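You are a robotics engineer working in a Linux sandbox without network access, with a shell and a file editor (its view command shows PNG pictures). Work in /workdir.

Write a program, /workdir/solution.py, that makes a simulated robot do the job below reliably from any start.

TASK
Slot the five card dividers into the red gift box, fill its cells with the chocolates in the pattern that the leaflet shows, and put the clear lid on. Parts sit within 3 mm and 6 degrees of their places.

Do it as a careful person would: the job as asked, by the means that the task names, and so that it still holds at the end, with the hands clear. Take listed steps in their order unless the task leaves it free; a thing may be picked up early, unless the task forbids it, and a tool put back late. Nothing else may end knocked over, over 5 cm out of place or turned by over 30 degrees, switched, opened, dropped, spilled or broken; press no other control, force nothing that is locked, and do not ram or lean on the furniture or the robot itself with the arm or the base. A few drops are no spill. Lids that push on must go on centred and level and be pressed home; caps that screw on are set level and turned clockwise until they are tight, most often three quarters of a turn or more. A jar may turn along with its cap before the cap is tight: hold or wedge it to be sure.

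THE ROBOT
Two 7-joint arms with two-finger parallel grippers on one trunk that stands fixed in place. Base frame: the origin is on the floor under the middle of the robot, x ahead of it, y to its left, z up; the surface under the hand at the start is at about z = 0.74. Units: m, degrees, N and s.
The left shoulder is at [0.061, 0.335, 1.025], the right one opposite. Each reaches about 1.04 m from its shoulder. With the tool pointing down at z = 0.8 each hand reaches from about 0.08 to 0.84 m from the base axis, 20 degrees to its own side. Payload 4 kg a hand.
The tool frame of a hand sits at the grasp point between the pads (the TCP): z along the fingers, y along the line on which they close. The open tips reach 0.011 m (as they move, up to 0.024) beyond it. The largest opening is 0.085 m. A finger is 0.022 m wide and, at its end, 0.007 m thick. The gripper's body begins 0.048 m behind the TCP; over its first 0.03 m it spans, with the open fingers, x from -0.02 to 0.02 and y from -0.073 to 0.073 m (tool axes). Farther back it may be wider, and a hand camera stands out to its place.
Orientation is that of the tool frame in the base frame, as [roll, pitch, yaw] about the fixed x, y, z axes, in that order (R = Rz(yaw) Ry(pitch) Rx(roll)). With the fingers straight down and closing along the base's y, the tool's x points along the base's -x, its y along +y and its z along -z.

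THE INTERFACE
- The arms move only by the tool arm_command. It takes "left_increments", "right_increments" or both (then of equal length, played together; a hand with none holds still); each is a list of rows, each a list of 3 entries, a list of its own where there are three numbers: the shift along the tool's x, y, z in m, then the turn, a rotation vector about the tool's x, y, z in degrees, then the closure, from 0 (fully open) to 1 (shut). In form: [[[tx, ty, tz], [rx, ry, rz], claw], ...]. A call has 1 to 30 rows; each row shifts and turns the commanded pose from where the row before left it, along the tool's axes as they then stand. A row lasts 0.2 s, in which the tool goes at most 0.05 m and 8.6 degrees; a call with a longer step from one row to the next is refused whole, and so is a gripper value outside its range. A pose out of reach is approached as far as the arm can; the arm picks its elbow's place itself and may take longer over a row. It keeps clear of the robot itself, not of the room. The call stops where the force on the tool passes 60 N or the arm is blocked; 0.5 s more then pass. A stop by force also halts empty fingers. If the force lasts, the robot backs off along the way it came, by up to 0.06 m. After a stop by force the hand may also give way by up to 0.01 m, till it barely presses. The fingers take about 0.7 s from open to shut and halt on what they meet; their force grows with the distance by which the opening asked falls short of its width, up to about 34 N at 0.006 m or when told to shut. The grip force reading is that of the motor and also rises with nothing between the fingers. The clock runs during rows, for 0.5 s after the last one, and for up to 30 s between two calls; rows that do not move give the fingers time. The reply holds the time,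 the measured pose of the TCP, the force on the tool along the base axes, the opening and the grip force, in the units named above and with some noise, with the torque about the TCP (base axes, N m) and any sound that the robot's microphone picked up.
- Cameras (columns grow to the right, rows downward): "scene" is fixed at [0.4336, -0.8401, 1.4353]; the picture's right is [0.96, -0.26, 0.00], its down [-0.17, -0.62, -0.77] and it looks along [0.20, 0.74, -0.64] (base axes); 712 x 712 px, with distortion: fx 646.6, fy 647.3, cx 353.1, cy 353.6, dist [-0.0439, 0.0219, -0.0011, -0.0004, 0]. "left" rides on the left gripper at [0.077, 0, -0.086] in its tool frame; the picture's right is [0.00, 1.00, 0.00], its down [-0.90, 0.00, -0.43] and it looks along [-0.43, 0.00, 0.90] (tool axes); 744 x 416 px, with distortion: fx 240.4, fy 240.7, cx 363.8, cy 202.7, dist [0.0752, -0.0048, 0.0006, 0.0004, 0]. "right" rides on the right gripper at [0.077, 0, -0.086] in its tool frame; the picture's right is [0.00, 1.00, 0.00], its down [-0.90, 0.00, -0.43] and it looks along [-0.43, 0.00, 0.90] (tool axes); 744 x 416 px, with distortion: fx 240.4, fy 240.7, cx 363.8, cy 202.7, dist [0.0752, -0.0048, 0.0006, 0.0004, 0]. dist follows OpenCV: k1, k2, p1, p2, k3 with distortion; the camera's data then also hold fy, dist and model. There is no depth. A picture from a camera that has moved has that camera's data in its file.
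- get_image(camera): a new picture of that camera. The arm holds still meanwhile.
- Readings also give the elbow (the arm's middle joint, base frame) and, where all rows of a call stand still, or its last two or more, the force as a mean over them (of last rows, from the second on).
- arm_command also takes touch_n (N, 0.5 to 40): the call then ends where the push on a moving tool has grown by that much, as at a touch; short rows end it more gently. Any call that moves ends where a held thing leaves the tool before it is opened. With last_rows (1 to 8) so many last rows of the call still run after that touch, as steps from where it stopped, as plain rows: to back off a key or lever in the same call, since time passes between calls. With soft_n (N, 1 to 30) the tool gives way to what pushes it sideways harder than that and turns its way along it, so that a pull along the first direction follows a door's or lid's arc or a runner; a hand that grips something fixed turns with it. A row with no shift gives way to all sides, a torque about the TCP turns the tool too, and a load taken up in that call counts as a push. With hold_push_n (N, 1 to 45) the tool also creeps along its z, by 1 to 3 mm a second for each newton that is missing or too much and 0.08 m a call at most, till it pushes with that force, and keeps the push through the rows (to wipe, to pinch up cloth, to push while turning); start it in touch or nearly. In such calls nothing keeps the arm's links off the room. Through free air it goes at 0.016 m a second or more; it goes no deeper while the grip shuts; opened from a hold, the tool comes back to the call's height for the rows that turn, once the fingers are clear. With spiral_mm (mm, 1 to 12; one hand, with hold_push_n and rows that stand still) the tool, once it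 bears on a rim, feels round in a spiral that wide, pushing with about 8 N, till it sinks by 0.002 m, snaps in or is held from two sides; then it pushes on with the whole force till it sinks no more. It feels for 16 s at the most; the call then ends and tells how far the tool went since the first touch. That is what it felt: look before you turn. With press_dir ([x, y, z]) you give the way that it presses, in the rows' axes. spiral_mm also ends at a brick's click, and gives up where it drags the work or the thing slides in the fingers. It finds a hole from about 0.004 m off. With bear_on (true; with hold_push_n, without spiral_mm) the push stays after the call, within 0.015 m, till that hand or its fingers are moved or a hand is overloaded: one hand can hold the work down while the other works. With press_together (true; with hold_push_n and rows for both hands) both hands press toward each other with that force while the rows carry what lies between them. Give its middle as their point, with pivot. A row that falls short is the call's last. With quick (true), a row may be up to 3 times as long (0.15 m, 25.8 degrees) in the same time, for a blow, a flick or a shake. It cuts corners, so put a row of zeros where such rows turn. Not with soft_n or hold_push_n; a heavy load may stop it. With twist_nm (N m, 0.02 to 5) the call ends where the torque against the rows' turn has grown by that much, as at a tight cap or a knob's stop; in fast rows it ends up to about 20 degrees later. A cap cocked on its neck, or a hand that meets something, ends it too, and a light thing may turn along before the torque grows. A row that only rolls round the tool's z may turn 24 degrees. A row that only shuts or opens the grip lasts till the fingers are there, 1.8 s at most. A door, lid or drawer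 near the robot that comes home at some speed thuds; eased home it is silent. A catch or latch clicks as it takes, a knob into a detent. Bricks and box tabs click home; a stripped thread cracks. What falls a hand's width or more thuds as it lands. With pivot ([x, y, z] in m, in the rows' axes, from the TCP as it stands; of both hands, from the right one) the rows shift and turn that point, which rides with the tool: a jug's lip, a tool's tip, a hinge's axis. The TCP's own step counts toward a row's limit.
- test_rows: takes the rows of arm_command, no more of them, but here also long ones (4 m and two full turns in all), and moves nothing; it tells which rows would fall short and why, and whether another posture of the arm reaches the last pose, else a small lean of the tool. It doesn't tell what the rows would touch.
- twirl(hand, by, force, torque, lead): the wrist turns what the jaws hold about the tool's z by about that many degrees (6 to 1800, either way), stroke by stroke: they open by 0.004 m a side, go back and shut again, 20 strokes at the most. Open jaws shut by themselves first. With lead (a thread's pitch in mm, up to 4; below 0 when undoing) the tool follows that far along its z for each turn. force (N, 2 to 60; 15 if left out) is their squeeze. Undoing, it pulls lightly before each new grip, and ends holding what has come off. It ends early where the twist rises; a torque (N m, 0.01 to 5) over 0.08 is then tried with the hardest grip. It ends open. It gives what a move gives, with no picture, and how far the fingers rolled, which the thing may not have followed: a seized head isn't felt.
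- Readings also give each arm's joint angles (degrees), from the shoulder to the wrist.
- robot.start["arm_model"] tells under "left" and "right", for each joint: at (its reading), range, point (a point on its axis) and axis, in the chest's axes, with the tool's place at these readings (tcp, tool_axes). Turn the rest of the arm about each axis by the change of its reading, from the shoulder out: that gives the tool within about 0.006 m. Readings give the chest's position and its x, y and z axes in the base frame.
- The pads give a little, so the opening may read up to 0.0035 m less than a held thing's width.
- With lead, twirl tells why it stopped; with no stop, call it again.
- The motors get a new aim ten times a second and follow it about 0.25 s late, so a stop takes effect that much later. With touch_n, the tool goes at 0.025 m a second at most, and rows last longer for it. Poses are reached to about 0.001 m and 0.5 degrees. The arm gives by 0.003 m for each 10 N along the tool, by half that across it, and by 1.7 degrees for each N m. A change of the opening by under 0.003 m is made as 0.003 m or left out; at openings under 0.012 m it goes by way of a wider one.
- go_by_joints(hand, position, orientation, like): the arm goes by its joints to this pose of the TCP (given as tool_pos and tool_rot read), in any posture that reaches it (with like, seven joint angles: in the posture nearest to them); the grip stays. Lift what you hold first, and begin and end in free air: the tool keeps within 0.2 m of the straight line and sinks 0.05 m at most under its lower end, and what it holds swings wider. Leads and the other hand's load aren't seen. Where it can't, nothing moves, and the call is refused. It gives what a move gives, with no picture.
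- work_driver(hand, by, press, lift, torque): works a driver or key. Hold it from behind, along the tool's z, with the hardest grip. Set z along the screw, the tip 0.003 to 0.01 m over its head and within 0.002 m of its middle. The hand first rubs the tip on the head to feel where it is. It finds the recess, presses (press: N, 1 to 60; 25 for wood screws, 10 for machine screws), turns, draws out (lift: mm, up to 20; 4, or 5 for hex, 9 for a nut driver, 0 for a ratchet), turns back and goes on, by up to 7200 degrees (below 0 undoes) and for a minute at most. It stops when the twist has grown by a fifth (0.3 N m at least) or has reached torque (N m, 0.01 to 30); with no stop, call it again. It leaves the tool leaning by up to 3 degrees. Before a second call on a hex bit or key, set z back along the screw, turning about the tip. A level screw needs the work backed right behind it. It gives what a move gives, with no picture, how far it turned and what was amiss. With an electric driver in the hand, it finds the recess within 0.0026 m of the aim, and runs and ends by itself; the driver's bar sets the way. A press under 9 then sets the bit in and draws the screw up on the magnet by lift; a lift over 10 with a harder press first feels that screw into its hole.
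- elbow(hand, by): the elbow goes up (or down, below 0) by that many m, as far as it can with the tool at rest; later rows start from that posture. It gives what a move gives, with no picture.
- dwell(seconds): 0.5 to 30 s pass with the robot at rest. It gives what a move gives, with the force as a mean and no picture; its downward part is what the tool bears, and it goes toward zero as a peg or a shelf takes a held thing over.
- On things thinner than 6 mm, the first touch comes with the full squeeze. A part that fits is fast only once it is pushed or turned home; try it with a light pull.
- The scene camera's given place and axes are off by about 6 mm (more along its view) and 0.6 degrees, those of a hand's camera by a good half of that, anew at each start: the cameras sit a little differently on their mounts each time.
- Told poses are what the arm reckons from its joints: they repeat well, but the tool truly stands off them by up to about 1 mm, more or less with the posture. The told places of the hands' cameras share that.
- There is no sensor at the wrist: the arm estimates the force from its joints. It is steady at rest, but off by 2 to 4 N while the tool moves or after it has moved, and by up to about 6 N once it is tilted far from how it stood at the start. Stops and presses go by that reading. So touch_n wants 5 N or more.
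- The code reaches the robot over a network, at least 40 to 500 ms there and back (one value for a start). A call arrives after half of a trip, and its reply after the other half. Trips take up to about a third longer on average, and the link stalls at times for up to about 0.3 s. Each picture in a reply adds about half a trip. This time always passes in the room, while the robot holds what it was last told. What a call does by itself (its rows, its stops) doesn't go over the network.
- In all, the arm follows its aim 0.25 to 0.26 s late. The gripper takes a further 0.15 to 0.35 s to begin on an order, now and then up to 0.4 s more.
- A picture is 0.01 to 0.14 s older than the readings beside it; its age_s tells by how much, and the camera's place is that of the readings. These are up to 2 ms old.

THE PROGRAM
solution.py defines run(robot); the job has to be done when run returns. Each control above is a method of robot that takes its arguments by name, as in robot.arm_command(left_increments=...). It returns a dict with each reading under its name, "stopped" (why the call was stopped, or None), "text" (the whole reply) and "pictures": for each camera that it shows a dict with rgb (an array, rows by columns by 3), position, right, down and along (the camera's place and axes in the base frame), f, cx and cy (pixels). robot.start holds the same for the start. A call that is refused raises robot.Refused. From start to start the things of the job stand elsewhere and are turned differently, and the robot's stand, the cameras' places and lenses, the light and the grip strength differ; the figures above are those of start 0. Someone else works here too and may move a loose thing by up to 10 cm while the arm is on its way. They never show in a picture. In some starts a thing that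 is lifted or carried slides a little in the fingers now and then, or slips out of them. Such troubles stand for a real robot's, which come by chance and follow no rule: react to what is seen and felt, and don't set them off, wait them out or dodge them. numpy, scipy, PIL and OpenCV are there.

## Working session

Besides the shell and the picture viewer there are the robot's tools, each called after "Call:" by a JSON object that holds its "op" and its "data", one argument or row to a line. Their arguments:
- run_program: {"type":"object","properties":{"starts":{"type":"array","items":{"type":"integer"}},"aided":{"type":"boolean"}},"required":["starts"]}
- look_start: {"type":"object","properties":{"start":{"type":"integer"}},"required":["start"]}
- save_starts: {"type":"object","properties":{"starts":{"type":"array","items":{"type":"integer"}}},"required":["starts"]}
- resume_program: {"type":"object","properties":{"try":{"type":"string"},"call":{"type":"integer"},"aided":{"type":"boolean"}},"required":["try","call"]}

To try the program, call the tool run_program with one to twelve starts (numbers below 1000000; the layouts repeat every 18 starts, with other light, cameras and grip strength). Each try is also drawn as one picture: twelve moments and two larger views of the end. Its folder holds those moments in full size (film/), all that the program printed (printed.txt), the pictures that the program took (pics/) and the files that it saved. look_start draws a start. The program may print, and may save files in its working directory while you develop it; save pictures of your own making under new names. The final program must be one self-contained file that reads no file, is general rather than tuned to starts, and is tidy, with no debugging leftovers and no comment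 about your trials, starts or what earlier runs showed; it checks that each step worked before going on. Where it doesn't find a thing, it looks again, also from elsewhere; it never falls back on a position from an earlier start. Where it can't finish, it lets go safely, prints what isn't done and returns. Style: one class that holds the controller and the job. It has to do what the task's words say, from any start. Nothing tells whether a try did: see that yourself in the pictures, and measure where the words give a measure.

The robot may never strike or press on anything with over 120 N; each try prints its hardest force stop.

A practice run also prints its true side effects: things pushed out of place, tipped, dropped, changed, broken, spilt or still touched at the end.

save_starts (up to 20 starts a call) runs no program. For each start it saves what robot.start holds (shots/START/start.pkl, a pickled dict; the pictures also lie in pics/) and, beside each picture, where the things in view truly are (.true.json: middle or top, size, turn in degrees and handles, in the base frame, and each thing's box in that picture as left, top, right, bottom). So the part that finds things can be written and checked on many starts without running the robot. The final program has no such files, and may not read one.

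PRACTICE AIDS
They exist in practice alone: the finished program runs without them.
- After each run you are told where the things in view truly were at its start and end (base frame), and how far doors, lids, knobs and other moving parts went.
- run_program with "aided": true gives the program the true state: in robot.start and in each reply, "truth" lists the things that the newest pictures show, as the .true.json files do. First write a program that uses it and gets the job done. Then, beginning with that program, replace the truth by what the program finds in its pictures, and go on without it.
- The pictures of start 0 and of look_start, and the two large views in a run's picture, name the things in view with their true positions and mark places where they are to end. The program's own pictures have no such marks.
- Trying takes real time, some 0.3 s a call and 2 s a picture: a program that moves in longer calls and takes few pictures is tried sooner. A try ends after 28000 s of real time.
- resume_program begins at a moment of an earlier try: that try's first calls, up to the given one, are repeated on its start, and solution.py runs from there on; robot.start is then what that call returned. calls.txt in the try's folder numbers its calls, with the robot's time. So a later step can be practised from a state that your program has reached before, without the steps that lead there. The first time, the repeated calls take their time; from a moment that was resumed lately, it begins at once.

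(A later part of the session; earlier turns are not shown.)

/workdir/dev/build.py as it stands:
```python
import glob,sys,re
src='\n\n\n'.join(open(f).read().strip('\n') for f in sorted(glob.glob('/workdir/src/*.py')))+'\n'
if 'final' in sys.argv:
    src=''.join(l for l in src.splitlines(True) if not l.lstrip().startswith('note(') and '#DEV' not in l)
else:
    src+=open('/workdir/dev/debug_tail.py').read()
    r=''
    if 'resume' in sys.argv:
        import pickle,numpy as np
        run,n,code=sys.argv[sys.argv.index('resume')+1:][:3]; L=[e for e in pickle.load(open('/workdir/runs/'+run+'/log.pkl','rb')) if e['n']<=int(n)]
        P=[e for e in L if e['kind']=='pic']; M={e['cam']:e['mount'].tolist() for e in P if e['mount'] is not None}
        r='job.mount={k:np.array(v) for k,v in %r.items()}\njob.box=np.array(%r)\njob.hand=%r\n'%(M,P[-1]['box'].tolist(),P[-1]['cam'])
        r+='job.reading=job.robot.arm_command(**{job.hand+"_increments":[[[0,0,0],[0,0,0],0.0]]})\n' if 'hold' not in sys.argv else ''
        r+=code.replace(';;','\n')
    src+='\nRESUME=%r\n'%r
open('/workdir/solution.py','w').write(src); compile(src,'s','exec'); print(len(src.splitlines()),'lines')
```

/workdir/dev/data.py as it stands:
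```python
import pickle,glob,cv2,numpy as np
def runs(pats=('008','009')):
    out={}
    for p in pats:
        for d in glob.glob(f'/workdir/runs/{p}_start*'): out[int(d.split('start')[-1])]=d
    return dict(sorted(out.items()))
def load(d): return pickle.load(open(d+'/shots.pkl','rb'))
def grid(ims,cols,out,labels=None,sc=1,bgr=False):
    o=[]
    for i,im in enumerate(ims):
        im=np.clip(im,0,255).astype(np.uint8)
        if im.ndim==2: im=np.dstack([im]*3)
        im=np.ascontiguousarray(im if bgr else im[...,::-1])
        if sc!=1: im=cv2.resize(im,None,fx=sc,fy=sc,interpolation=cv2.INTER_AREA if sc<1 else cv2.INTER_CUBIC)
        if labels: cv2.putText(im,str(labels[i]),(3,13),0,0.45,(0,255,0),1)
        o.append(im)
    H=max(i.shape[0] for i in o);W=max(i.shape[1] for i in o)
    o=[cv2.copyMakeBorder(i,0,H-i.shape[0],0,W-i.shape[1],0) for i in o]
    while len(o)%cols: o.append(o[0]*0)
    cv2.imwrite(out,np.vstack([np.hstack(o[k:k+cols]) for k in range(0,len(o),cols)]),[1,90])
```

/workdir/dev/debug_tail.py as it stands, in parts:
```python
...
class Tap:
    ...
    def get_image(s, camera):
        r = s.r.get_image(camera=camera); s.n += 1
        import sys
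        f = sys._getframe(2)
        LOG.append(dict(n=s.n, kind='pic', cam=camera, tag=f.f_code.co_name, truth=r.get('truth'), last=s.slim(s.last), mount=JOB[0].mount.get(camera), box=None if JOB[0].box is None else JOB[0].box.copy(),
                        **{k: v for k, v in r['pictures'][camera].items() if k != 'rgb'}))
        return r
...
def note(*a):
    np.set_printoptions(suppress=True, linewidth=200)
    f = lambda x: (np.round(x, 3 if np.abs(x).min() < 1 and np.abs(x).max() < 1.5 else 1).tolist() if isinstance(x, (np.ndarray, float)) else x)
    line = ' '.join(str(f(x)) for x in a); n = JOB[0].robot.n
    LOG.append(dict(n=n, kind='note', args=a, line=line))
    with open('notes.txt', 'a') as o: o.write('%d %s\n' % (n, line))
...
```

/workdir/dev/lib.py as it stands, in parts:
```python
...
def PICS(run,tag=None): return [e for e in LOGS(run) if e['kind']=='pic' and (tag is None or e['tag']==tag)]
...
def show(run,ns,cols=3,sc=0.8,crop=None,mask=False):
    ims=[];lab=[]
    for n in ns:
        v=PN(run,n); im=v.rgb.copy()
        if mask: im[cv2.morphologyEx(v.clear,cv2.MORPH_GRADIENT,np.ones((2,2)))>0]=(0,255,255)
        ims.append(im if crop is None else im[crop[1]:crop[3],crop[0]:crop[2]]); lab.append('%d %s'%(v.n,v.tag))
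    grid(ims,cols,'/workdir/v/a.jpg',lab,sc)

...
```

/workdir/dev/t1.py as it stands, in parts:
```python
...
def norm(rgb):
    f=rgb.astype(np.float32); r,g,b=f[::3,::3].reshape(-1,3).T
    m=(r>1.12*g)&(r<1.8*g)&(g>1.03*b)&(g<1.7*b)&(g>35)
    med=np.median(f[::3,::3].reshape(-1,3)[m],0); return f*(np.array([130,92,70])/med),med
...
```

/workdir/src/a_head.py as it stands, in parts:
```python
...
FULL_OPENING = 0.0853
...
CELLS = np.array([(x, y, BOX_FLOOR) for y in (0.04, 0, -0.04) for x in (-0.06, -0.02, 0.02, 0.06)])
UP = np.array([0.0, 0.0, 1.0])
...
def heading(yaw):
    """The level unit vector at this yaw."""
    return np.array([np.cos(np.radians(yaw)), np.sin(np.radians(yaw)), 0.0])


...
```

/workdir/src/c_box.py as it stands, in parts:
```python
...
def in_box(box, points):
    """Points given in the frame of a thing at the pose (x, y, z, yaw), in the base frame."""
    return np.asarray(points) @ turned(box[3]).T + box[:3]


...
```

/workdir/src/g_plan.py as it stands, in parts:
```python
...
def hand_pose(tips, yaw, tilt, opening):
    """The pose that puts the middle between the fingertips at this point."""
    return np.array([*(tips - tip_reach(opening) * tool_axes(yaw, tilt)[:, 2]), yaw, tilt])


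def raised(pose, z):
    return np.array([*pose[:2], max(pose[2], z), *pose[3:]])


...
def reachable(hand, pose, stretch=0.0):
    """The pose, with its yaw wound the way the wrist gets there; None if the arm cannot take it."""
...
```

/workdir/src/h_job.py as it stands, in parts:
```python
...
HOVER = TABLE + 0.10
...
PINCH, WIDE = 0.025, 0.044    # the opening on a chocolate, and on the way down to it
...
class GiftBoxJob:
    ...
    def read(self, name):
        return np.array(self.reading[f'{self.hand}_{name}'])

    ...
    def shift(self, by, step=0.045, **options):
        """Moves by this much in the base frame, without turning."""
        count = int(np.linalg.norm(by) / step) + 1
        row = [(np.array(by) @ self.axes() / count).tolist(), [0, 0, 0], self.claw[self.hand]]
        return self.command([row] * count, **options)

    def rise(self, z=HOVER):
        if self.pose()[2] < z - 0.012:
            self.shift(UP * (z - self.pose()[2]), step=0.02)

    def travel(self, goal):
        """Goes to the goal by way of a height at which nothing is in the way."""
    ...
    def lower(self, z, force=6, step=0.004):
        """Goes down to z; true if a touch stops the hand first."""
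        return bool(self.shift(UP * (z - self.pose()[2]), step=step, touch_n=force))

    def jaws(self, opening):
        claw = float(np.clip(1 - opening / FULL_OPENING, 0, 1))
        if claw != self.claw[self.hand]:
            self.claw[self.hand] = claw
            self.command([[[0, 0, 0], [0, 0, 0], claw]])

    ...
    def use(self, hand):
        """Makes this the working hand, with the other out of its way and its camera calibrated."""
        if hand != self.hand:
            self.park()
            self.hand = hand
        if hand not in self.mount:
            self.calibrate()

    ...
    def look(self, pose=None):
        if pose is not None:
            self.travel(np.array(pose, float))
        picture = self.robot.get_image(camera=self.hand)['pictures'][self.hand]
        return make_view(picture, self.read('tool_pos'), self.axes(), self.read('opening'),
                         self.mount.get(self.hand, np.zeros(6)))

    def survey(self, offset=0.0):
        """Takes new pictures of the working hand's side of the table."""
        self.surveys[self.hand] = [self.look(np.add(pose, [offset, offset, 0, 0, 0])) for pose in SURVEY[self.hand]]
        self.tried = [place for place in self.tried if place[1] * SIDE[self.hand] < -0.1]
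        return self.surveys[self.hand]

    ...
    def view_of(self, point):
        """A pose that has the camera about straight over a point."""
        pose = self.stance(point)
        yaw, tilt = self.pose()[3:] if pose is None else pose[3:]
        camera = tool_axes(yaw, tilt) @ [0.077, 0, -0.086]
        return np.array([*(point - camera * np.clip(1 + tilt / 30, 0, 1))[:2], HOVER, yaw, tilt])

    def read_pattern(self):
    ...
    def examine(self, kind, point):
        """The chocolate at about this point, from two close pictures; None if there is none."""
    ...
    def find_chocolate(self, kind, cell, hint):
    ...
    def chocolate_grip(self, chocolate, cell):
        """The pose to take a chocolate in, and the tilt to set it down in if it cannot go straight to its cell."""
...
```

Call:
{"op": "resume_program", "data": {
  "try": "runs/012_start3",
  "call": 347,
  "aided": true
}}

```text
start 3: the program ran to its end; ended at 762 s after 181 calls; force stops 0; side effects: white truffle broken; gold praline broken; gold praline broken; picture: runs/013_start3/film.png
truly, at the start (base frame, m): red gift box middle [0.625, 0.086, 0.751], turned -91.0 degrees; long card divider middle [0.607, 0.351, 0.756], turned -93.0 degrees; long card divider middle [0.544, 0.354, 0.756], turned -93.0 degrees; short card divider middle [0.48, 0.358, 0.756], turned -93.0 degrees; short card divider middle [0.512, 0.356, 0.756], turned -93.0 degrees; short card divider middle [0.576, 0.352, 0.756], turned -93.0 degrees; dark chocolate middle [0.531, -0.323, 0.752], turned 61.0 degrees; dark chocolate middle [0.549, -0.11, 0.752], turned 143.0 degrees; dark chocolate middle [0.614, 0.209, 0.752], turned 6.0 degrees; dark chocolate middle [0.787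, -0.159, 0.752], turned 14.0 degrees; raspberry chocolate middle [0.506, 0.062, 0.751], turned 128.0 degrees; raspberry chocolate middle [0.578, -0.052, 0.763], turned 55.0 degrees; raspberry chocolate middle [0.746, -0.258, 0.763], turned 82.0 degrees; raspberry chocolate middle [0.534, -0.234, 0.751], turned 92.0 degrees; white truffle middle [0.807, -0.041, 0.752], turned -107.0 degrees; white truffle middle [0.713, -0.092, 0.764], turned -85.0 degrees
truly, at the end (base frame, m): red gift box middle [0.624, 0.087, 0.751], turned -91.0 degrees; long card divider middle [0.604, 0.087, 0.752], turned -91.0 degrees; long card divider middle [0.644, 0.087, 0.752], turned -91.0 degrees; short card divider middle [0.623, 0.047, 0.752], turned 179.0 degrees; short card divider middle [0.625, 0.127, 0.752], turned 179.0 degrees; short card divider middle [0.624, 0.087, 0.752], turned 179.0 degrees; dark chocolate middle [0.582, 0.028, 0.756], turned 45.0 degrees; dark chocolate middle [0.624, 0.067, 0.756], turned 95.0 degrees; dark chocolate middle [0.624, 0.108, 0.756], turned -7.0 degrees; dark chocolate middle [0.663, 0.148, 0.756], turned 59.0 degrees; raspberry chocolate middle [0.584, 0.067, 0.755], turned 131.0 degrees; raspberry chocolate middle [0.663, 0.106, 0.755], turned 81.0 degrees; raspberry chocolate middle [0.626, 0.146, 0.755], turned 90.0 degrees; raspberry chocolate middle [0.623, 0.026, 0.755], turned 93.0 degrees; white truffle middle [0.584, 0.107, 0.756], turned -91.0 degrees; white truffle middle [0.671, 0.066, 0.756], turned 4.0 degrees
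FAILED RuntimeError('no more white chocolates were found')
```

```bash
cd /workdir && cut -c1-200 runs/013_start3/notes.txt | head -70; cat runs/012_start3/printed.txt | tail -5 | cut -c1-300
```

```text
19 content dark 0.649 -0.365
19 cell 0 dark ('dark', np.True_) [-0.757, 0.743]
21 content dark 0.527 -0.233
21 cell 5 dark ('dark', np.True_) [-0.241, -1.002]
23 content dark 0.599 -0.308
23 cell 6 dark ('dark', np.True_) [0.75, 0.008]
25 content dark 0.599 -0.135
25 cell 11 dark ('dark', np.True_) [1.0, 1.8]
27 rim 0.061881065
27 cell 3 gold None None
31 examine gold [0.653, -0.175, 0.757] [652.1, -175.6, 763.5] [0.0, 0.0, 1.0] 0.917
31 grip 0.501 [0.7, -0.2, 0.8, -110.0, -5.0] None
36 gripped 20.4 [-1.9, 0.0, 21.2]
42 release 3 [-0.431, -0.574, -0.235, 0.135, 0.1] -5.0
47 content gold 0.6 -0.059
47 cell 3 gold ('gold', np.True_) [-1.243, -0.516]
49 rim 0.026262522
49 cell 8 gold None None
53 examine gold [0.713, -0.359, 0.757] [717.2, -363.0, 753.5] [0.0, 0.0, 1.0] 1.0
53 grip 0.015 [0.7, -0.4, 0.8, -140.0, 0.0] None
58 gripped 22.9 [-0.4, -0.0, 16.6]
66 release 8 [-0.558, 0.407, -0.967, 0.029, 0.1] 0.0
71 content gold 0.58 -0.078
71 cell 8 gold ('gold', np.True_) [-1.492, -0.767]
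73 content pink 1.3 -0.109
73 cell 1 pink ('pink', np.True_) [0.247, 0.253]
75 content pink 1.3 -0.103
75 cell 4 pink ('pink', np.True_) [-1.003, 0.238]
77 content pink 1.3 -0.107
77 cell 7 pink ('pink', np.True_) [-0.986, -1.261]
79 content pink 1.3 -0.071
79 cell 10 pink ('pink', np.True_) [-0.513, 1.245]
81 rim 0.35
81 cell 2 white ('white', True) [-4.3, 1.9]
85 centre [0.519, -0.453, 0.092, 0.041, -0.2] 0.0
87 pinched 18.5 [0.7, 0.3, 3.5, 0.0, -0.3] [-1.4, 1.3, 3.3]
92 rim 0.26886392
92 cell 2 white ('white', True) [-1.6, 0.8]
94 rim 0.029246807
94 cell 9 white None None
98 examine white [0.645, -0.075, 0.757] [643.7, -77.5, 766.5] [0.0, 0.0, 1.0] 0.875
98 grip 0.517 [0.6, -0.1, 0.8, -210.0, -5.0] None
103 gripped 19.2 [0.1, -0.0, 17.1]
109 release 9 [-0.483, -0.395, -0.435, 0.202, 0.3] -5.0
114 rim 0.31125712
114 cell 9 white ('white', True) [-0.8, 2.7]
121 centre [0.2, 0.2, 3.2, 0.2, 0.0] -10.0
123 pinched 16.3 [0.3, -0.1, 4.4, 0.3, -0.0] [-0.9, 0.8, 1.6]
128 rim 0.28839874
128 cell 9 white ('white', True) [-0.0, 3.2]
132 centre [-0.9, 0.1, 1.5, -0.1, -0.0] -5.0
134 pinched 17.0 [-1.2, 0.7, 2.8, -0.1, -0.1] [-1.0, 2.4, 0.0]
139 rim 0.1876986
139 cell 9 white ('white', True) [-0.4, 3.5]
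146 centre [1.8, 0.1, 2.1, 0.1, -0.0] -5.0
148 pinched 17.0 [1.3, -0.3, 3.2, 0.0, -0.0] [1.0, 2.0, 5.1]
153 rim -0.0004951954
153 cell 9 white None None
163 examine white [0.647, -0.078, 0.757] [645.9, -59.3, 746.5] [0.438, 0.131, -0.889] -0.004
167 examine white [0.726, -0.366, 0.757] [712.0, -367.0, 752.2] [0.271, -0.218, -0.938] -0.029
181 FAILED Traceback (most recent call last):
  File "solution.py", line 1347, in run
    if RESUME: exec(RESUME, globals(), dict(job=JOB[0]))
               ~~~~^^^^^^^^^^^^^^^^^^^^^^^^^^^^^^^^^^^^^
  File "<string>", line 10, in <module>
  File "solution.py", line 1296, in fill_box
    if all([self.fill_cell(index) for index in order]):
            ~~~~~~~~~~~~~~^^^^^^^
  File "solution.py", line 1281, in fill_cell
    hint = self.bring(index, hint)
FAILED RuntimeError('no lid was found that could be taken')
```

View /workdir/runs/013_start3/film.png

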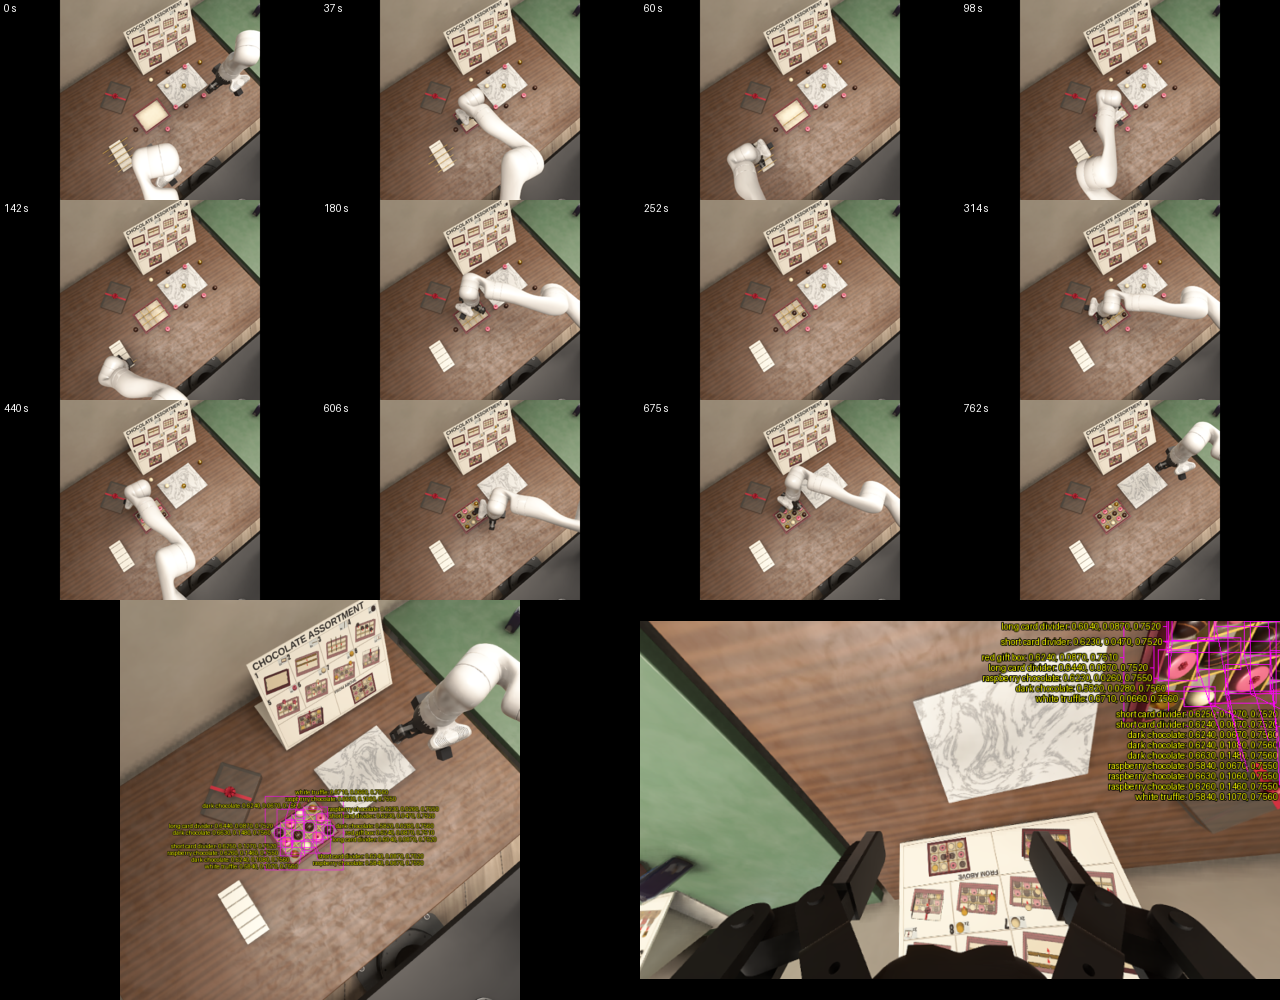

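```bash
cd /workdir && python - <<'E'
import pickle
for run in ('012_start3','012_start7','013_start3'):
    L=pickle.load(open('runs/%s/log.pkl'%run,'rb')); print(run)
    for i,e in enumerate(L):
        if e['kind']=='note' and e['args'][0]=='examine': kind=e['args'][1]
        if e['kind']=='note' and e['args'][0] in('gripped','pinched'):
            A=[x['reading'] for x in L[i-1:i+14] if x['kind']=='arm'][:5]
            h='left' if A[0]['left_opening']<0.03 else 'right'
            print(' ',e['args'][0],kind if e['args'][0]=='gripped' else '',h,[(round(a[h+'_opening']*1e3,1),a[h+'_grasp_force']) for a in A])
E
```

```text
012_start3
  gripped dark right [(26.6, 42.7), (26.6, 43.0), (26.6, 42.2), (26.6, 42.8), (26.6, 43.6)]
  gripped dark right [(26.6, 43.1), (26.6, 43.1), (26.6, 42.7), (26.6, 42.9), (26.6, 42.8)]
  gripped dark left [(26.6, 43.3), (26.6, 42.8), (26.6, 42.9), (26.6, 42.8), (26.6, 42.9)]
  gripped dark right [(26.6, 42.8), (26.6, 43.0), (26.6, 42.6), (26.6, 42.8), (26.6, 42.6)]
  gripped pink right [(26.6, 43.4), (26.6, 41.9), (26.6, 42.9), (26.6, 43.2), (26.6, 43.1)]
  gripped pink right [(26.3, 43.1), (26.3, 42.6), (26.3, 42.5), (26.3, 42.7), (26.3, 42.5)]
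  gripped pink right [(26.3, 42.4), (26.3, 42.6), (26.3, 42.7), (26.3, 42.8), (26.3, 42.7)]
  gripped pink left [(26.6, 42.6), (26.6, 42.9), (26.6, 43.1), (26.6, 42.8), (26.6, 43.3)]
  gripped white right [(22.9, 22.4), (22.9, 23.2), (22.9, 22.7), (22.9, 23.0), (22.9, 22.3)]
  gripped white right [(22.6, 22.3), (22.6, 22.2), (22.6, 22.0), (22.6, 22.0), (22.6, 22.3)]
  gripped gold right [(22.6, 23.4), (22.6, 23.2), (22.6, 23.1), (22.6, 23.2), (22.6, 23.3)]
  gripped gold right [(23.3, 22.5), (23.3, 23.1), (23.3, 23.0), (23.3, 23.1), (23.3, 22.9)]
012_start7
  gripped dark right [(26.9, 39.1), (26.9, 38.7), (26.9, 38.2), (26.9, 38.8), (26.9, 39.0)]
  gripped dark right [(26.5, 39.2), (26.5, 39.0), (26.5, 39.0), (26.5, 39.2), (26.5, 39.4)]
  gripped dark right [(26.5, 38.5), (26.5, 38.7), (26.5, 38.9), (26.5, 38.6), (26.5, 39.1)]
  gripped dark right [(26.9, 39.1), (26.9, 39.2), (26.9, 39.5), (26.9, 39.1), (26.9, 39.0)]
  gripped pink right [(26.9, 38.9), (26.9, 38.5), (26.9, 39.0), (26.9, 39.2), (26.9, 39.0)]
  gripped pink right [(26.9, 38.9), (26.9, 39.4), (26.9, 38.9), (26.9, 38.3), (26.9, 38.8)]
  gripped pink right [(25.8, 38.6), (25.8, 38.6), (25.8, 38.5), (25.8, 38.8), (25.8, 38.9)]
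  gripped pink right [(26.9, 39.1), (26.9, 38.8), (26.9, 39.5), (26.9, 39.0), (26.9, 39.2)]
  gripped white right [(22.8, 19.9), (22.8, 20.5), (22.8, 19.9), (22.8, 20.8), (22.8, 20.1)]
  gripped white right [(23.1, 20.2), (23.1, 20.7), (23.1, 20.8), (23.1, 20.7), (23.1, 20.4)]
  gripped gold right [(23.1, 19.8), (23.1, 23.4), (23.1, 23.5), (23.1, 23.8), (23.1, 23.2)]
  gripped gold right [(23.5, 20.7), (23.5, 21.2), (23.5, 20.5), (23.5, 20.8), (23.5, 21.1)]
013_start3
  gripped gold right [(20.4, 25.1), (20.4, 25.9), (20.4, 26.1), (20.4, 25.9), (20.4, 26.3)]
  gripped gold right [(22.9, 25.7), (20.4, 26.7), (20.4, 26.6), (20.4, 27.2), (20.4, 26.8)]
  pinched  right [(18.5, 10.0), (33.7, 0.0), (33.7, 0.1), (84.7, 0.0), (84.7, 0.1)]
  gripped white right [(19.2, 32.6), (19.6, 22.6), (19.6, 23.0), (19.6, 23.3), (19.6, 22.7)]
  pinched  right [(16.3, 0.2), (29.6, 0.1), (29.6, 0.1), (85.1, 0.1), (85.1, 0.1)]
  pinched  right [(17.0, 3.4), (30.3, 0.0), (30.3, 0.1), (84.7, 0.0), (84.7, 0.0)]
  pinched  right [(17.0, 2.5), (31.1, 0.0), (30.7, 0.0), (85.1, 0.1), (85.1, 0.1)]
```

```bash
cd /workdir/dev && python - <<'E'
from lib import *
show('013_start3',[81,92,114,128,139,153],3,1.6,crop=(200,0,530,200))
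E
```

```text
(no output)
```

View /workdir/v/a.jpg

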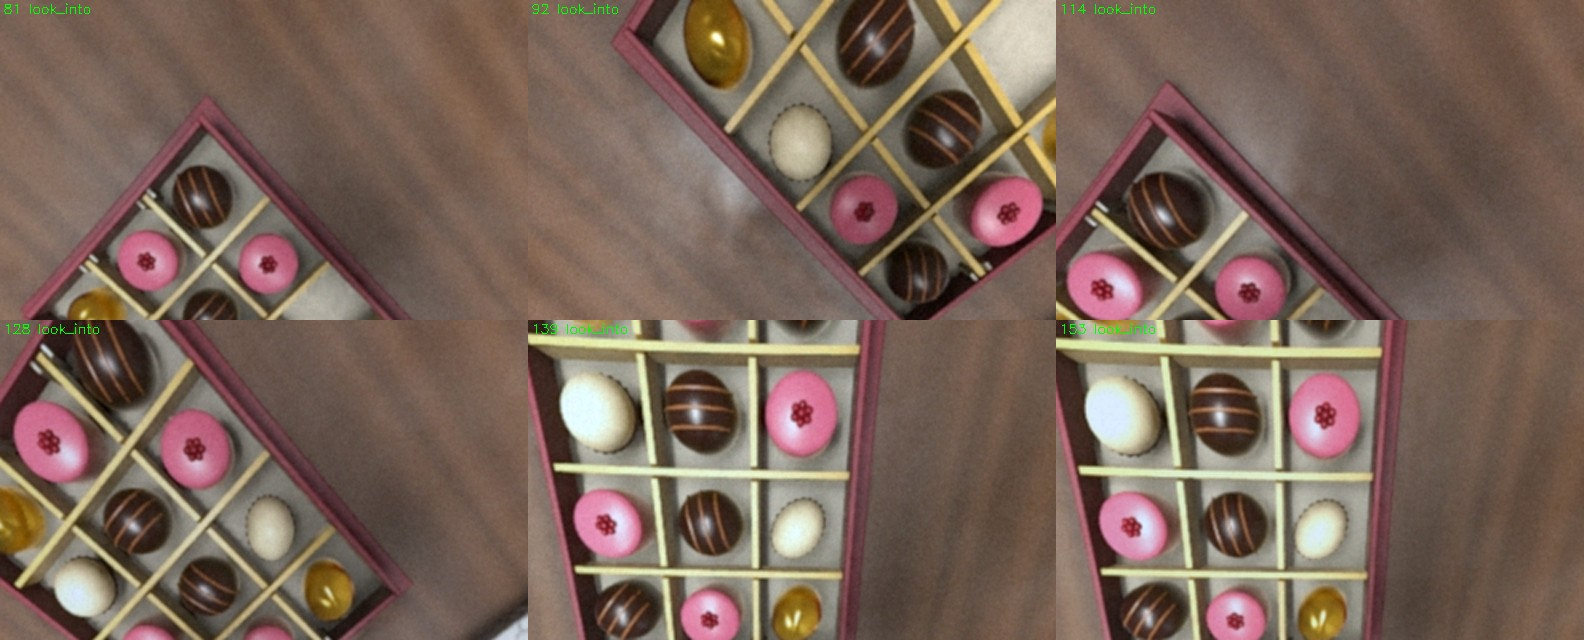

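```bash
cd /workdir && cat > dev/x1.txt <<'E'
job.use('left');job.survey();job.use('right');job.survey();job.read_pattern()
for kind,asks in (('white',(29,28,27,26,25,24,23,22)),('gold',(29,28,27,26,25,24,23,22)),('white',(25,)),('gold',(25,))):
    cell=in_box(job.box,CELLS[9])
    c=job.find_chocolate(kind,cell,None)
    grip,put=job.chocolate_grip(c,cell)
    job.jaws(WIDE); job.travel(raised(grip,grip[2]+0.03)); job.lower(grip[2])
    for a in asks:
        job.jaws(a/1e3); r0=(job.read('opening')*1e3,float(job.read('grasp_force')))
        job.shift(UP*0.02,step=0.01); r1=(job.read('opening')*1e3,float(job.read('grasp_force')))
        r=job.robot.get_image(camera=job.hand)
        T=[t for t in r['truth'] if np.linalg.norm(np.array(t['centre'])[:2]-c.middle[:2])<0.02]
        note('X',kind,a,np.array(r0),np.array(r1),T and (T[0]['centre'],T[0]['size']))
        job.lower(grip[2]); job.jaws(0.036)
    job.rise(); job.jaws(FULL_OPENING); job.look(job.view_of(c.middle))
E
python dev/build.py resume 012_start3 316 "$(cat dev/x1.txt)"
```

```text
1355 lines
```

Call:
{"op": "resume_program", "data": {
  "try": "runs/012_start3",
  "call": 316,
  "aided": true
}}

```text
start 3: the program ran to its end; ended at 677 s after 166 calls; force stops 0; side effects: white truffle broken; gold praline broken; picture: runs/014_start3/film.png
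truly, at the start (base frame, m): red gift box middle [0.625, 0.086, 0.751], turned -91.0 degrees; long card divider middle [0.607, 0.351, 0.756], turned -93.0 degrees; long card divider middle [0.544, 0.354, 0.756], turned -93.0 degrees; short card divider middle [0.48, 0.358, 0.756], turned -93.0 degrees; short card divider middle [0.512, 0.356, 0.756], turned -93.0 degrees; short card divider middle [0.576, 0.352, 0.756], turned -93.0 degrees; dark chocolate middle [0.531, -0.323, 0.752], turned 61.0 degrees; dark chocolate middle [0.549, -0.11, 0.752], turned 143.0 degrees; dark chocolate middle [0.614, 0.209, 0.752], turned 6.0 degrees; dark chocolate middle [0.787, -0.159, 0.752], turned 14.0 degrees; raspberry chocolate middle [0.506, 0.062, 0.751], turned 128.0 degrees; raspberry chocolate middle [0.578, -0.052, 0.763], turned 55.0 degrees; raspberry chocolate middle [0.746, -0.258, 0.763], turned 82.0 degrees; raspberry chocolate middle [0.534, -0.234, 0.751], turned 92.0 degrees; white truffle middle [0.807, -0.041, 0.752], turned -107.0 degrees; white truffle middle [0.713, -0.092, 0.764], turned -85.0 degrees
truly, at the end (base frame, m): red gift box middle [0.627, 0.087, 0.751], turned -91.0 degrees; long card divider middle [0.607, 0.087, 0.752], turned -91.0 degrees; long card divider middle [0.647, 0.086, 0.752], turned -91.0 degrees; short card divider middle [0.626, 0.046, 0.752], turned 179.0 degrees; short card divider middle [0.628, 0.126, 0.752], turned 180.0 degrees; short card divider middle [0.627, 0.086, 0.752], turned 179.0 degrees; dark chocolate middle [0.586, 0.027, 0.756], turned 45.0 degrees; dark chocolate middle [0.627, 0.067, 0.756], turned 95.0 degrees; dark chocolate middle [0.627, 0.107, 0.756], turned -7.0 degrees; dark chocolate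 middle [0.666, 0.147, 0.756], turned 59.0 degrees; raspberry chocolate middle [0.587, 0.067, 0.755], turned 131.0 degrees; raspberry chocolate middle [0.666, 0.106, 0.755], turned 81.0 degrees; raspberry chocolate middle [0.629, 0.146, 0.755], turned 90.0 degrees; raspberry chocolate middle [0.626, 0.026, 0.755], turned 93.0 degrees; white truffle middle [0.807, -0.041, 0.752], turned -107.0 degrees; white truffle middle [0.644, -0.076, 0.764], turned -81.0 degrees
```

```bash
cd /workdir && cut -c1-200 runs/014_start3/notes.txt | head -70; cd dev; python - <<'E'
from lib import *
P=PICS('014_start3'); print([(e['n'],e['tag']) for e in P if e['n']>15])
E
```

```text
20 examine white [0.716, -0.091, 0.757] [690.2, -97.5, 731.0] [0.041, 0.972, -0.23] 0.076
26 examine white [0.806, -0.043, 0.757] [806.6, -42.5, 755.0] [0.0, 0.0, 1.0] 0.961
26 grip 2.0 [0.8, -0.0, 0.8, -150.0, -20.0] None
33 X white 29 [28.9, 0.0] [28.9, 0.1] ([0.807, -0.041, 0.752], [0.028, 0.028, 0.024])
38 X white 28 [28.1, 0.0] [28.1, 0.0] ([0.807, -0.041, 0.752], [0.028, 0.028, 0.024])
43 X white 27 [26.6, 0.0] [26.6, 0.0] ([0.807, -0.041, 0.752], [0.028, 0.028, 0.024])
48 X white 26 [25.9, 0.5] [25.9, 1.1] ([0.807, -0.041, 0.772], [0.028, 0.028, 0.024])
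53 X white 25 [25.5, 1.4] [25.5, 1.8] ([0.807, -0.041, 0.772], [0.028, 0.028, 0.024])
58 X white 24 [25.2, 5.4] [25.2, 4.9] ([0.806, -0.041, 0.772], [0.028, 0.028, 0.024])
63 X white 23 [24.8, 7.3] [24.8, 6.7] ([0.806, -0.041, 0.772], [0.028, 0.028, 0.024])
68 X white 22 [24.4, 13.9] [24.4, 14.3] ([0.807, -0.041, 0.773], [0.028, 0.028, 0.024])
78 examine gold [0.653, -0.175, 0.757] [652.6, -174.9, 765.8] [0.0, 0.0, 1.0] 0.881
78 grip 0.501 [0.7, -0.2, 0.8, -150.0, -5.0] None
85 X gold 29 [29.2, 0.0] [29.2, 0.0] []
90 X gold 28 [28.5, 0.1] [28.5, 0.1] []
95 X gold 27 [27.4, 0.1] [27.4, 0.0] []
100 X gold 26 [26.3, 0.1] [26.3, 0.8] []
104 STOPPED stopped in row 1 (right hand): the held thing left the tool; the commanded pose is now the measured one
105 X gold 25 [24.1, 33.3] [25.2, 0.1] []
110 X gold 24 [24.4, 0.5] [24.4, 0.4] []
113 STOPPED stopped in row 1 (right hand): the held thing left the tool; the commanded pose is now the measured one
115 X gold 23 [25.9, 1.8] [23.3, 0.0] []
120 X gold 22 [22.9, 1.7] [22.9, 2.3] []
136 examine white [0.644, -0.076, 0.757] [643.4, -78.1, 766.0] [0.0, 0.0, 1.0] 0.906
136 grip 0.516 [0.6, -0.1, 0.8, -20.0, 5.0] None
141 STOPPED stopped in row 1 (right hand): the held thing left the tool; the commanded pose is now the measured one
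143 X white 25 [27.4, 2.1] [24.8, 0.1] ([0.644, -0.076, 0.764], [0.028, 0.028, 0.024])
153 examine gold [0.654, -0.178, 0.757] [653.7, -177.8, 762.7] [0.593, -0.77, 0.233] 0.752
153 grip 3.8 [0.7, -0.2, 0.8, -52.4, -35.0] 30.0
158 STOPPED stopped in row 1 (right hand): the held thing left the tool; the commanded pose is now the measured one
160 X gold 25 [25.2, 0.4] [25.2, 0.0] []
166 END t=677 cpu=21
[(16, 'read_pattern'), (18, 'examine'), (20, 'examine'), (23, 'examine'), (26, 'examine'), (33, 'run'), (38, 'run'), (43, 'run'), (48, 'run'), (53, 'run'), (58, 'run'), (63, 'run'), (68, 'run'), (74, '<module>'), (76, 'examine'), (78, 'examine'), (85, 'run'), (90, 'run'), (95, 'run'), (100, 'run'), (105, 'run'), (110, 'run'), (115, 'run'), (120, 'run'), (126, '<module>'), (128, 'survey'), (130, 'survey'), (132, 'survey'), (134, 'examine'), (136, 'examine'), (143, 'run'), (149, '<module>'), (151, 'examine'), (153, 'examine'), (160, 'run'), (166, '<module>')]
```

```bash
cd /workdir && python - <<'E'
import pickle
L=pickle.load(open('runs/014_start3/log.pkl','rb'))
for e in L:
    if e['kind']=='arm' and (95<e['n']<123 or 137<e['n']<146 or 155<e['n']<163):
        r=e['reading']; print(e['n'],r['t'],r['right_tool_pos'],r['right_opening'],r['right_grasp_force'],r['right_ft_force'],e['opts'],(r['stopped'] or '')[:60], [ (k,v) for k,v in r.items() if 'sound' in k])
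print(r.keys())
E
cd dev; python - <<'E'
from lib import *
show('014_start3',[74,100,105,110,115,126,143,149,166],3,1.5,crop=(190,0,540,300))
E
```

```text
96 582.0 [0.6521, -0.1771, 0.7848] 0.0274 0.1 [-1.1, 1.2, 1.0] {'touch_n': 6}  []
97 583.3 [0.6521, -0.1771, 0.7848] 0.0363 0.1 [-1.1, 1.3, 1.0] {}  []
98 584.5 [0.6521, -0.1771, 0.7848] 0.0263 0.1 [-1.1, 1.2, 1.0] {}  []
99 585.8 [0.6518, -0.1773, 0.8051] 0.0263 0.8 [-0.7, 2.4, -1.8] {}  []
101 587.7 [0.6516, -0.1772, 0.7849] 0.0263 0.5 [-1.3, 0.8, 0.7] {'touch_n': 6}  []
102 589.1 [0.6516, -0.1771, 0.7851] 0.0363 0.0 [-1.3, 0.8, 0.8] {}  []
103 590.4 [0.6516, -0.1771, 0.7852] 0.0241 33.3 [-1.4, 0.8, 1.2] {}  []
104 591.2 [0.6517, -0.1771, 0.7907] 0.0252 0.1 [-1.6, 0.5, 0.8] {} stopped in row 1 (right hand): the held thing left the tool; []
106 592.5 [0.6518, -0.177, 0.7859] 0.0252 0.0 [0.3, 1.5, 1.5] {'touch_n': 6}  []
107 593.7 [0.6516, -0.177, 0.7857] 0.0359 0.1 [0.3, 1.4, 1.5] {}  []
108 595.0 [0.6517, -0.177, 0.7858] 0.0244 0.5 [0.3, 1.4, 1.6] {}  []
109 596.2 [0.6519, -0.177, 0.8058] 0.0244 0.4 [-0.6, 0.6, 0.4] {}  []
111 598.3 [0.6523, -0.1771, 0.7854] 0.0244 1.1 [-1.4, -0.5, 2.1] {'touch_n': 6}  []
112 599.7 [0.6522, -0.1772, 0.7854] 0.0363 0.1 [-1.6, -0.4, 1.9] {}  []
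113 601.8 [0.6522, -0.1772, 0.7855] 0.0259 1.8 [-1.5, -0.5, 1.9] {} stopped in row 1 (right hand): the held thing left the tool; []
114 603.2 [0.6522, -0.1765, 0.8055] 0.0233 0.0 [-1.0, 0.0, -0.1] {}  []
116 605.0 [0.652, -0.1773, 0.7854] 0.0233 0.3 [1.2, 1.4, 2.5] {'touch_n': 6}  []
117 606.1 [0.652, -0.1773, 0.7853] 0.0363 0.1 [1.2, 1.3, 2.2] {}  []
118 607.4 [0.652, -0.1773, 0.7854] 0.0229 1.7 [1.2, 1.2, 2.2] {}  []
119 608.6 [0.6519, -0.1776, 0.805] 0.0229 2.3 [-0.6, 0.6, -0.9] {}  []
121 610.4 [0.6519, -0.1773, 0.7854] 0.0229 2.1 [-1.2, 1.8, 2.1] {'touch_n': 6}  []
122 611.7 [0.6518, -0.1773, 0.7854] 0.0355 0.0 [-1.3, 1.9, 1.9] {}  []
138 636.7 [0.642, -0.0796, 0.8407] 0.0444 0.1 [0.1, 1.9, 1.3] {}  []
139 638.3 [0.6412, -0.0759, 0.814] 0.0444 0.0 [-1.1, 1.1, 0.1] {}  []
140 640.6 [0.6413, -0.0755, 0.7829] 0.0444 0.0 [-0.8, 0.2, 0.5] {'touch_n': 6}  []
141 642.7 [0.6414, -0.0756, 0.7833] 0.0274 2.1 [-0.7, 0.1, 0.7] {} stopped in row 1 (right hand): the held thing left the tool; []
142 643.9 [0.6412, -0.0757, 0.8029] 0.0248 0.1 [-0.5, 1.3, -0.5] {}  []
144 645.8 [0.641, -0.0759, 0.7834] 0.0248 0.1 [0.9, 0.5, 3.2] {'touch_n': 6}  []
145 647.0 [0.641, -0.0756, 0.7834] 0.0359 0.0 [0.8, 0.5, 3.2] {}  []
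156 662.8 [0.6593, -0.1866, 0.8082] 0.044 0.0 [-0.7, -0.1, 0.6] {}  []
157 665.1 [0.6599, -0.1867, 0.7786] 0.044 0.0 [-1.3, 0.3, 2.1] {'touch_n': 6}  []
158 667.5 [0.6598, -0.1868, 0.7794] 0.0252 0.4 [-0.8, 1.6, 2.5] {} stopped in row 1 (right hand): the held thing left the tool; []
159 668.8 [0.66, -0.1865, 0.8002] 0.0252 0.0 [0.0, 0.3, 0.0] {}  []
161 670.8 [0.66, -0.1867, 0.7782] 0.0252 0.1 [-0.5, 2.0, 3.4] {'touch_n': 6}  []
162 672.1 [0.6599, -0.1867, 0.7782] 0.0359 0.1 [-0.6, 2.0, 3.4] {}  []
dict_keys(['stopped', 't', 'left_tool_pos', 'left_tool_rot', 'left_ft_force', 'left_mean force', 'left_torque', 'left_opening', 'left_grasp_force', 'left_joint angles', 'left_elbow', 'right_tool_pos', 'right_tool_rot', 'right_ft_force', 'right_mean force', 'right_torque', 'right_opening', 'right_grasp_force', 'right_joint angles', 'right_elbow', "right joints allow a turn about the tool's z of", 'chest position', 'chest axes', 'truth'])
```

View /workdir/v/a.jpg

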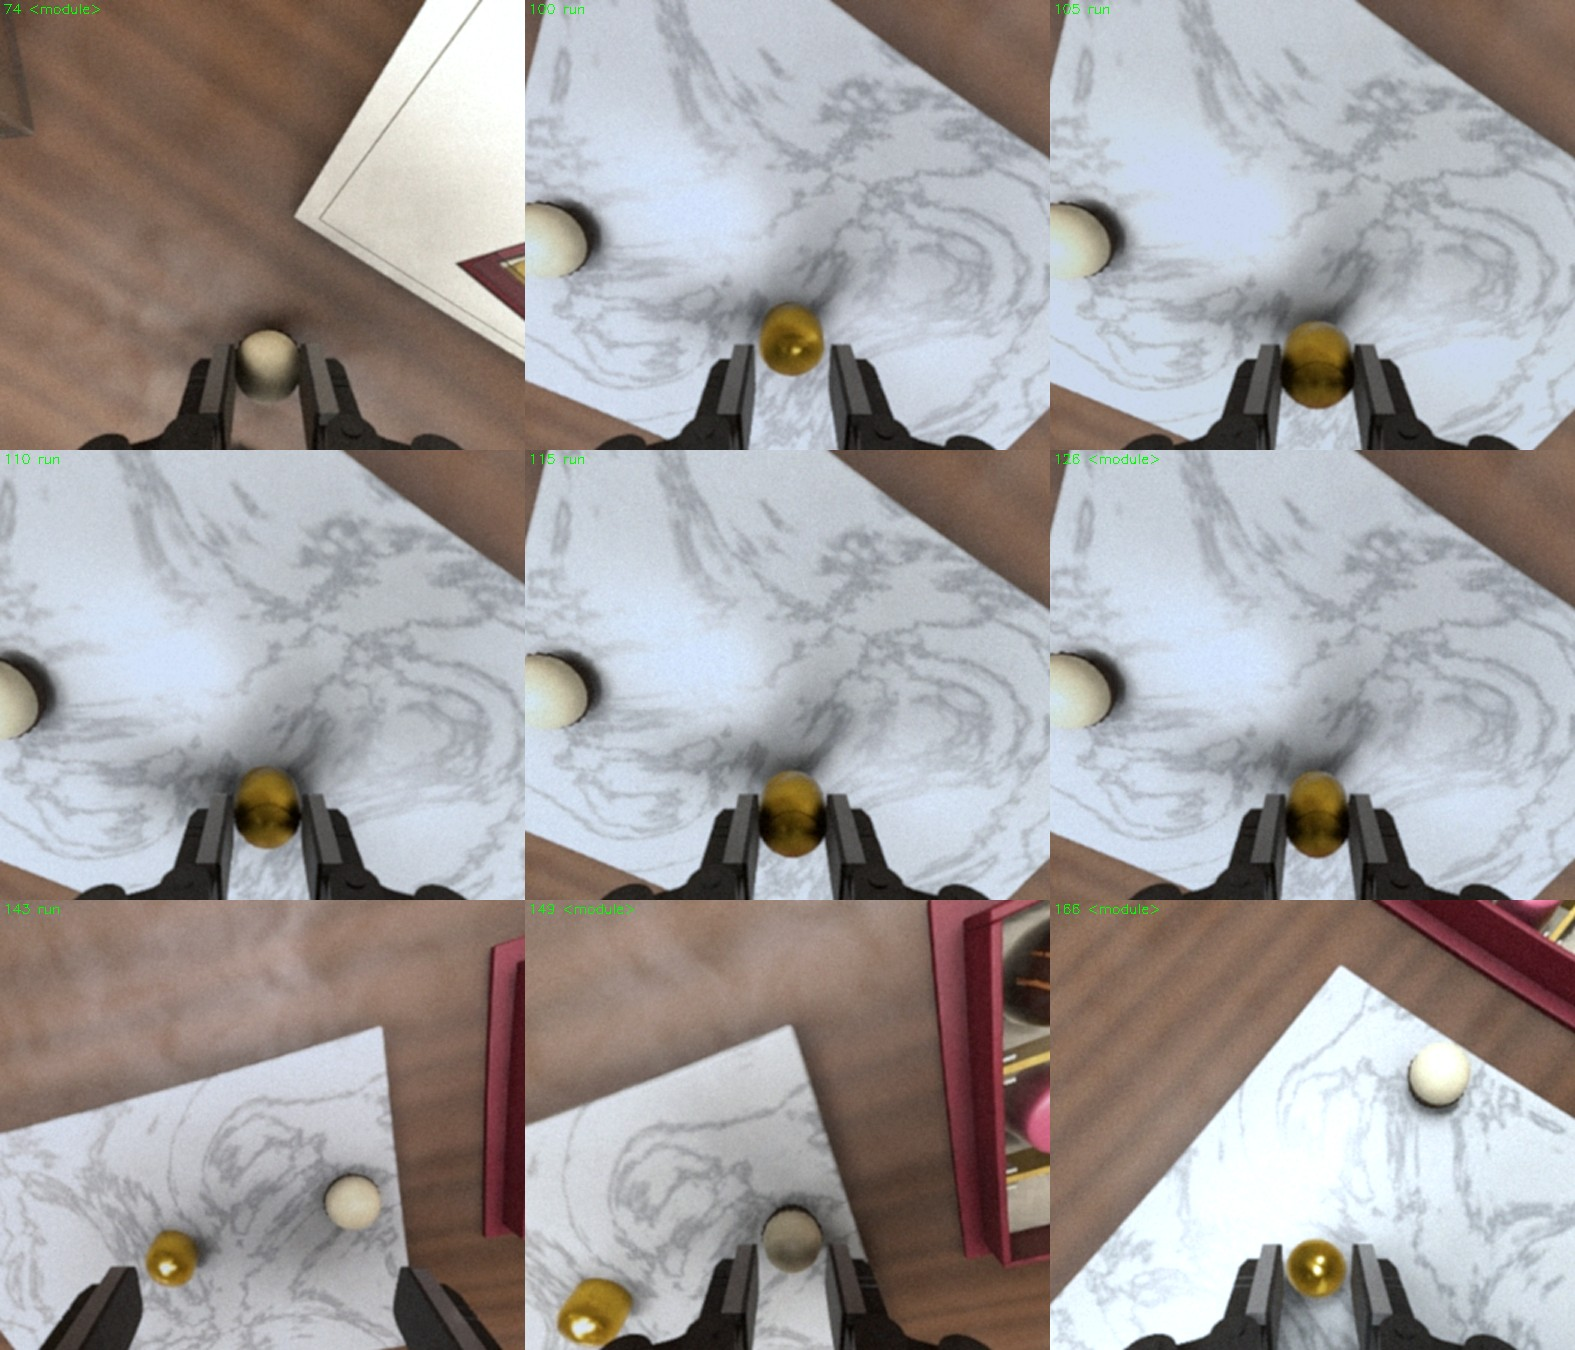

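```bash
cd /workdir && cat > dev/x2.py <<'E'
import sys,subprocess
plan=sys.argv[1]
code='''
job.hand='right'
for name,p,yaw,tilt,asks in zip(('whiteA','whiteB','goldA','goldB'),([0.807,-0.041,0.752],[0.644,-0.076,0.764],[0.652,-0.175,0.764],[0.717,-0.363,0.752]),(-150,-150,-150,-150),(-20,-5,-5,0),%s):
    if asks is None: continue
    p=np.array(p); job.jaws(FULL_OPENING)
    if name=='whiteB': job.look(job.view_of(np.array([0.713,-0.092,0.764]))); job.examine('white',np.array([0.713,-0.092,0.764]))
    grip=reachable('right',hand_pose(p-UP*0.003,yaw,tilt,0.026),0.02)
    job.travel(raised(grip,HOVER)); job.jaws(WIDE); job.travel(raised(grip,grip[2]+0.03)); job.lower(grip[2])
    R=[]
    def rd(s): R.append('%%s:%%.1f/%%.0f%%s'%%(s,job.read('opening')*1e3,float(job.read('grasp_force')),'!' if job.reading['stopped'] else ''))
    for a in asks:
        t=job.reading['t']; job.jaws(a/1e3); rd('a%%g(%%.1fs)'%%(a,job.reading['t']-t))
    for k in range(3): job.shift(UP*0.0); rd('w')
    job.shift(UP*0.03,step=0.015); rd('up')
    job.shift(UP*0.0); rd('w')
    job.look()
    job.lower(grip[2]); rd('dn'); job.jaws(0.04)
    note('X',name,' '.join(R))
    job.rise(); job.jaws(FULL_OPENING); v=job.view_of(p); job.look(v+[*(-0.02*heading(v[3])),0,0])
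'''%plan
subprocess.run(['python','dev/build.py','resume','012_start3','316',code])
E
python dev/x2.py "([21],[21],[21],[21])"
```

```text
1355 lines
```

Call:
{"op": "resume_program", "data": {
  "try": "runs/012_start3",
  "call": 316,
  "aided": true
}}

```text
start 3: the program ran to its end; ended at 459 s after 6 calls; force stops 0; side effects: none; picture: runs/015_start3/film.png
truly, at the start (base frame, m): red gift box middle [0.625, 0.086, 0.751], turned -91.0 degrees; long card divider middle [0.607, 0.351, 0.756], turned -93.0 degrees; long card divider middle [0.544, 0.354, 0.756], turned -93.0 degrees; short card divider middle [0.48, 0.358, 0.756], turned -93.0 degrees; short card divider middle [0.512, 0.356, 0.756], turned -93.0 degrees; short card divider middle [0.576, 0.352, 0.756], turned -93.0 degrees; dark chocolate middle [0.531, -0.323, 0.752], turned 61.0 degrees; dark chocolate middle [0.549, -0.11, 0.752], turned 143.0 degrees; dark chocolate middle [0.614, 0.209, 0.752], turned 6.0 degrees; dark chocolate middle [0.787, -0.159, 0.752], turned 14.0 degrees; raspberry chocolate middle [0.506, 0.062, 0.751], turned 128.0 degrees; raspberry chocolate middle [0.578, -0.052, 0.763], turned 55.0 degrees; raspberry chocolate middle [0.746, -0.258, 0.763], turned 82.0 degrees; raspberry chocolate middle [0.534, -0.234, 0.751], turned 92.0 degrees; white truffle middle [0.807, -0.041, 0.752], turned -107.0 degrees; white truffle middle [0.713, -0.092, 0.764], turned -85.0 degrees
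truly, at the end (base frame, m): red gift box middle [0.627, 0.087, 0.751], turned -91.0 degrees; long card divider middle [0.607, 0.087, 0.752], turned -91.0 degrees; long card divider middle [0.647, 0.086, 0.752], turned -91.0 degrees; short card divider middle [0.626, 0.046, 0.752], turned 179.0 degrees; short card divider middle [0.628, 0.126, 0.752], turned 180.0 degrees; short card divider middle [0.627, 0.086, 0.752], turned 179.0 degrees; dark chocolate middle [0.586, 0.027, 0.756], turned 45.0 degrees; dark chocolate middle [0.627, 0.067, 0.756], turned 95.0 degrees; dark chocolate middle [0.627, 0.107, 0.756], turned -7.0 degrees; dark chocolate middle [0.666, 0.147, 0.756], turned 59.0 degrees; raspberry chocolate middle [0.587, 0.067, 0.755], turned 131.0 degrees; raspberry chocolate middle [0.666, 0.106, 0.755], turned 81.0 degrees; raspberry chocolate middle [0.629, 0.146, 0.755], turned 90.0 degrees; raspberry chocolate middle [0.626, 0.026, 0.755], turned 93.0 degrees; white truffle middle [0.822, 0.029, 0.752], turned -107.0 degrees; white truffle middle [0.713, -0.092, 0.764], turned -85.0 degrees
FAILED NameError("name 'R' is not defined")
```

```bash
cd /workdir && cut -c1-200 runs/015_start3/notes.txt | head -70; ls runs/015_start3/pics
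```

```text
6 FAILED Traceback (most recent call last):
  File "solution.py", line 1347, in run
    if RESUME: exec(RESUME, globals(), dict(job=JOB[0]))
               ~~~~^^^^^^^^^^^^^^^^^^^^^^^^^^^^^^^^^^^^^
  File "<string>", line 16, in <module>
  File "<string>", line 14, in rd
NameError: name 'R' is not defined

6 END t=459 cpu=1
360_left.json
360_left.png
```

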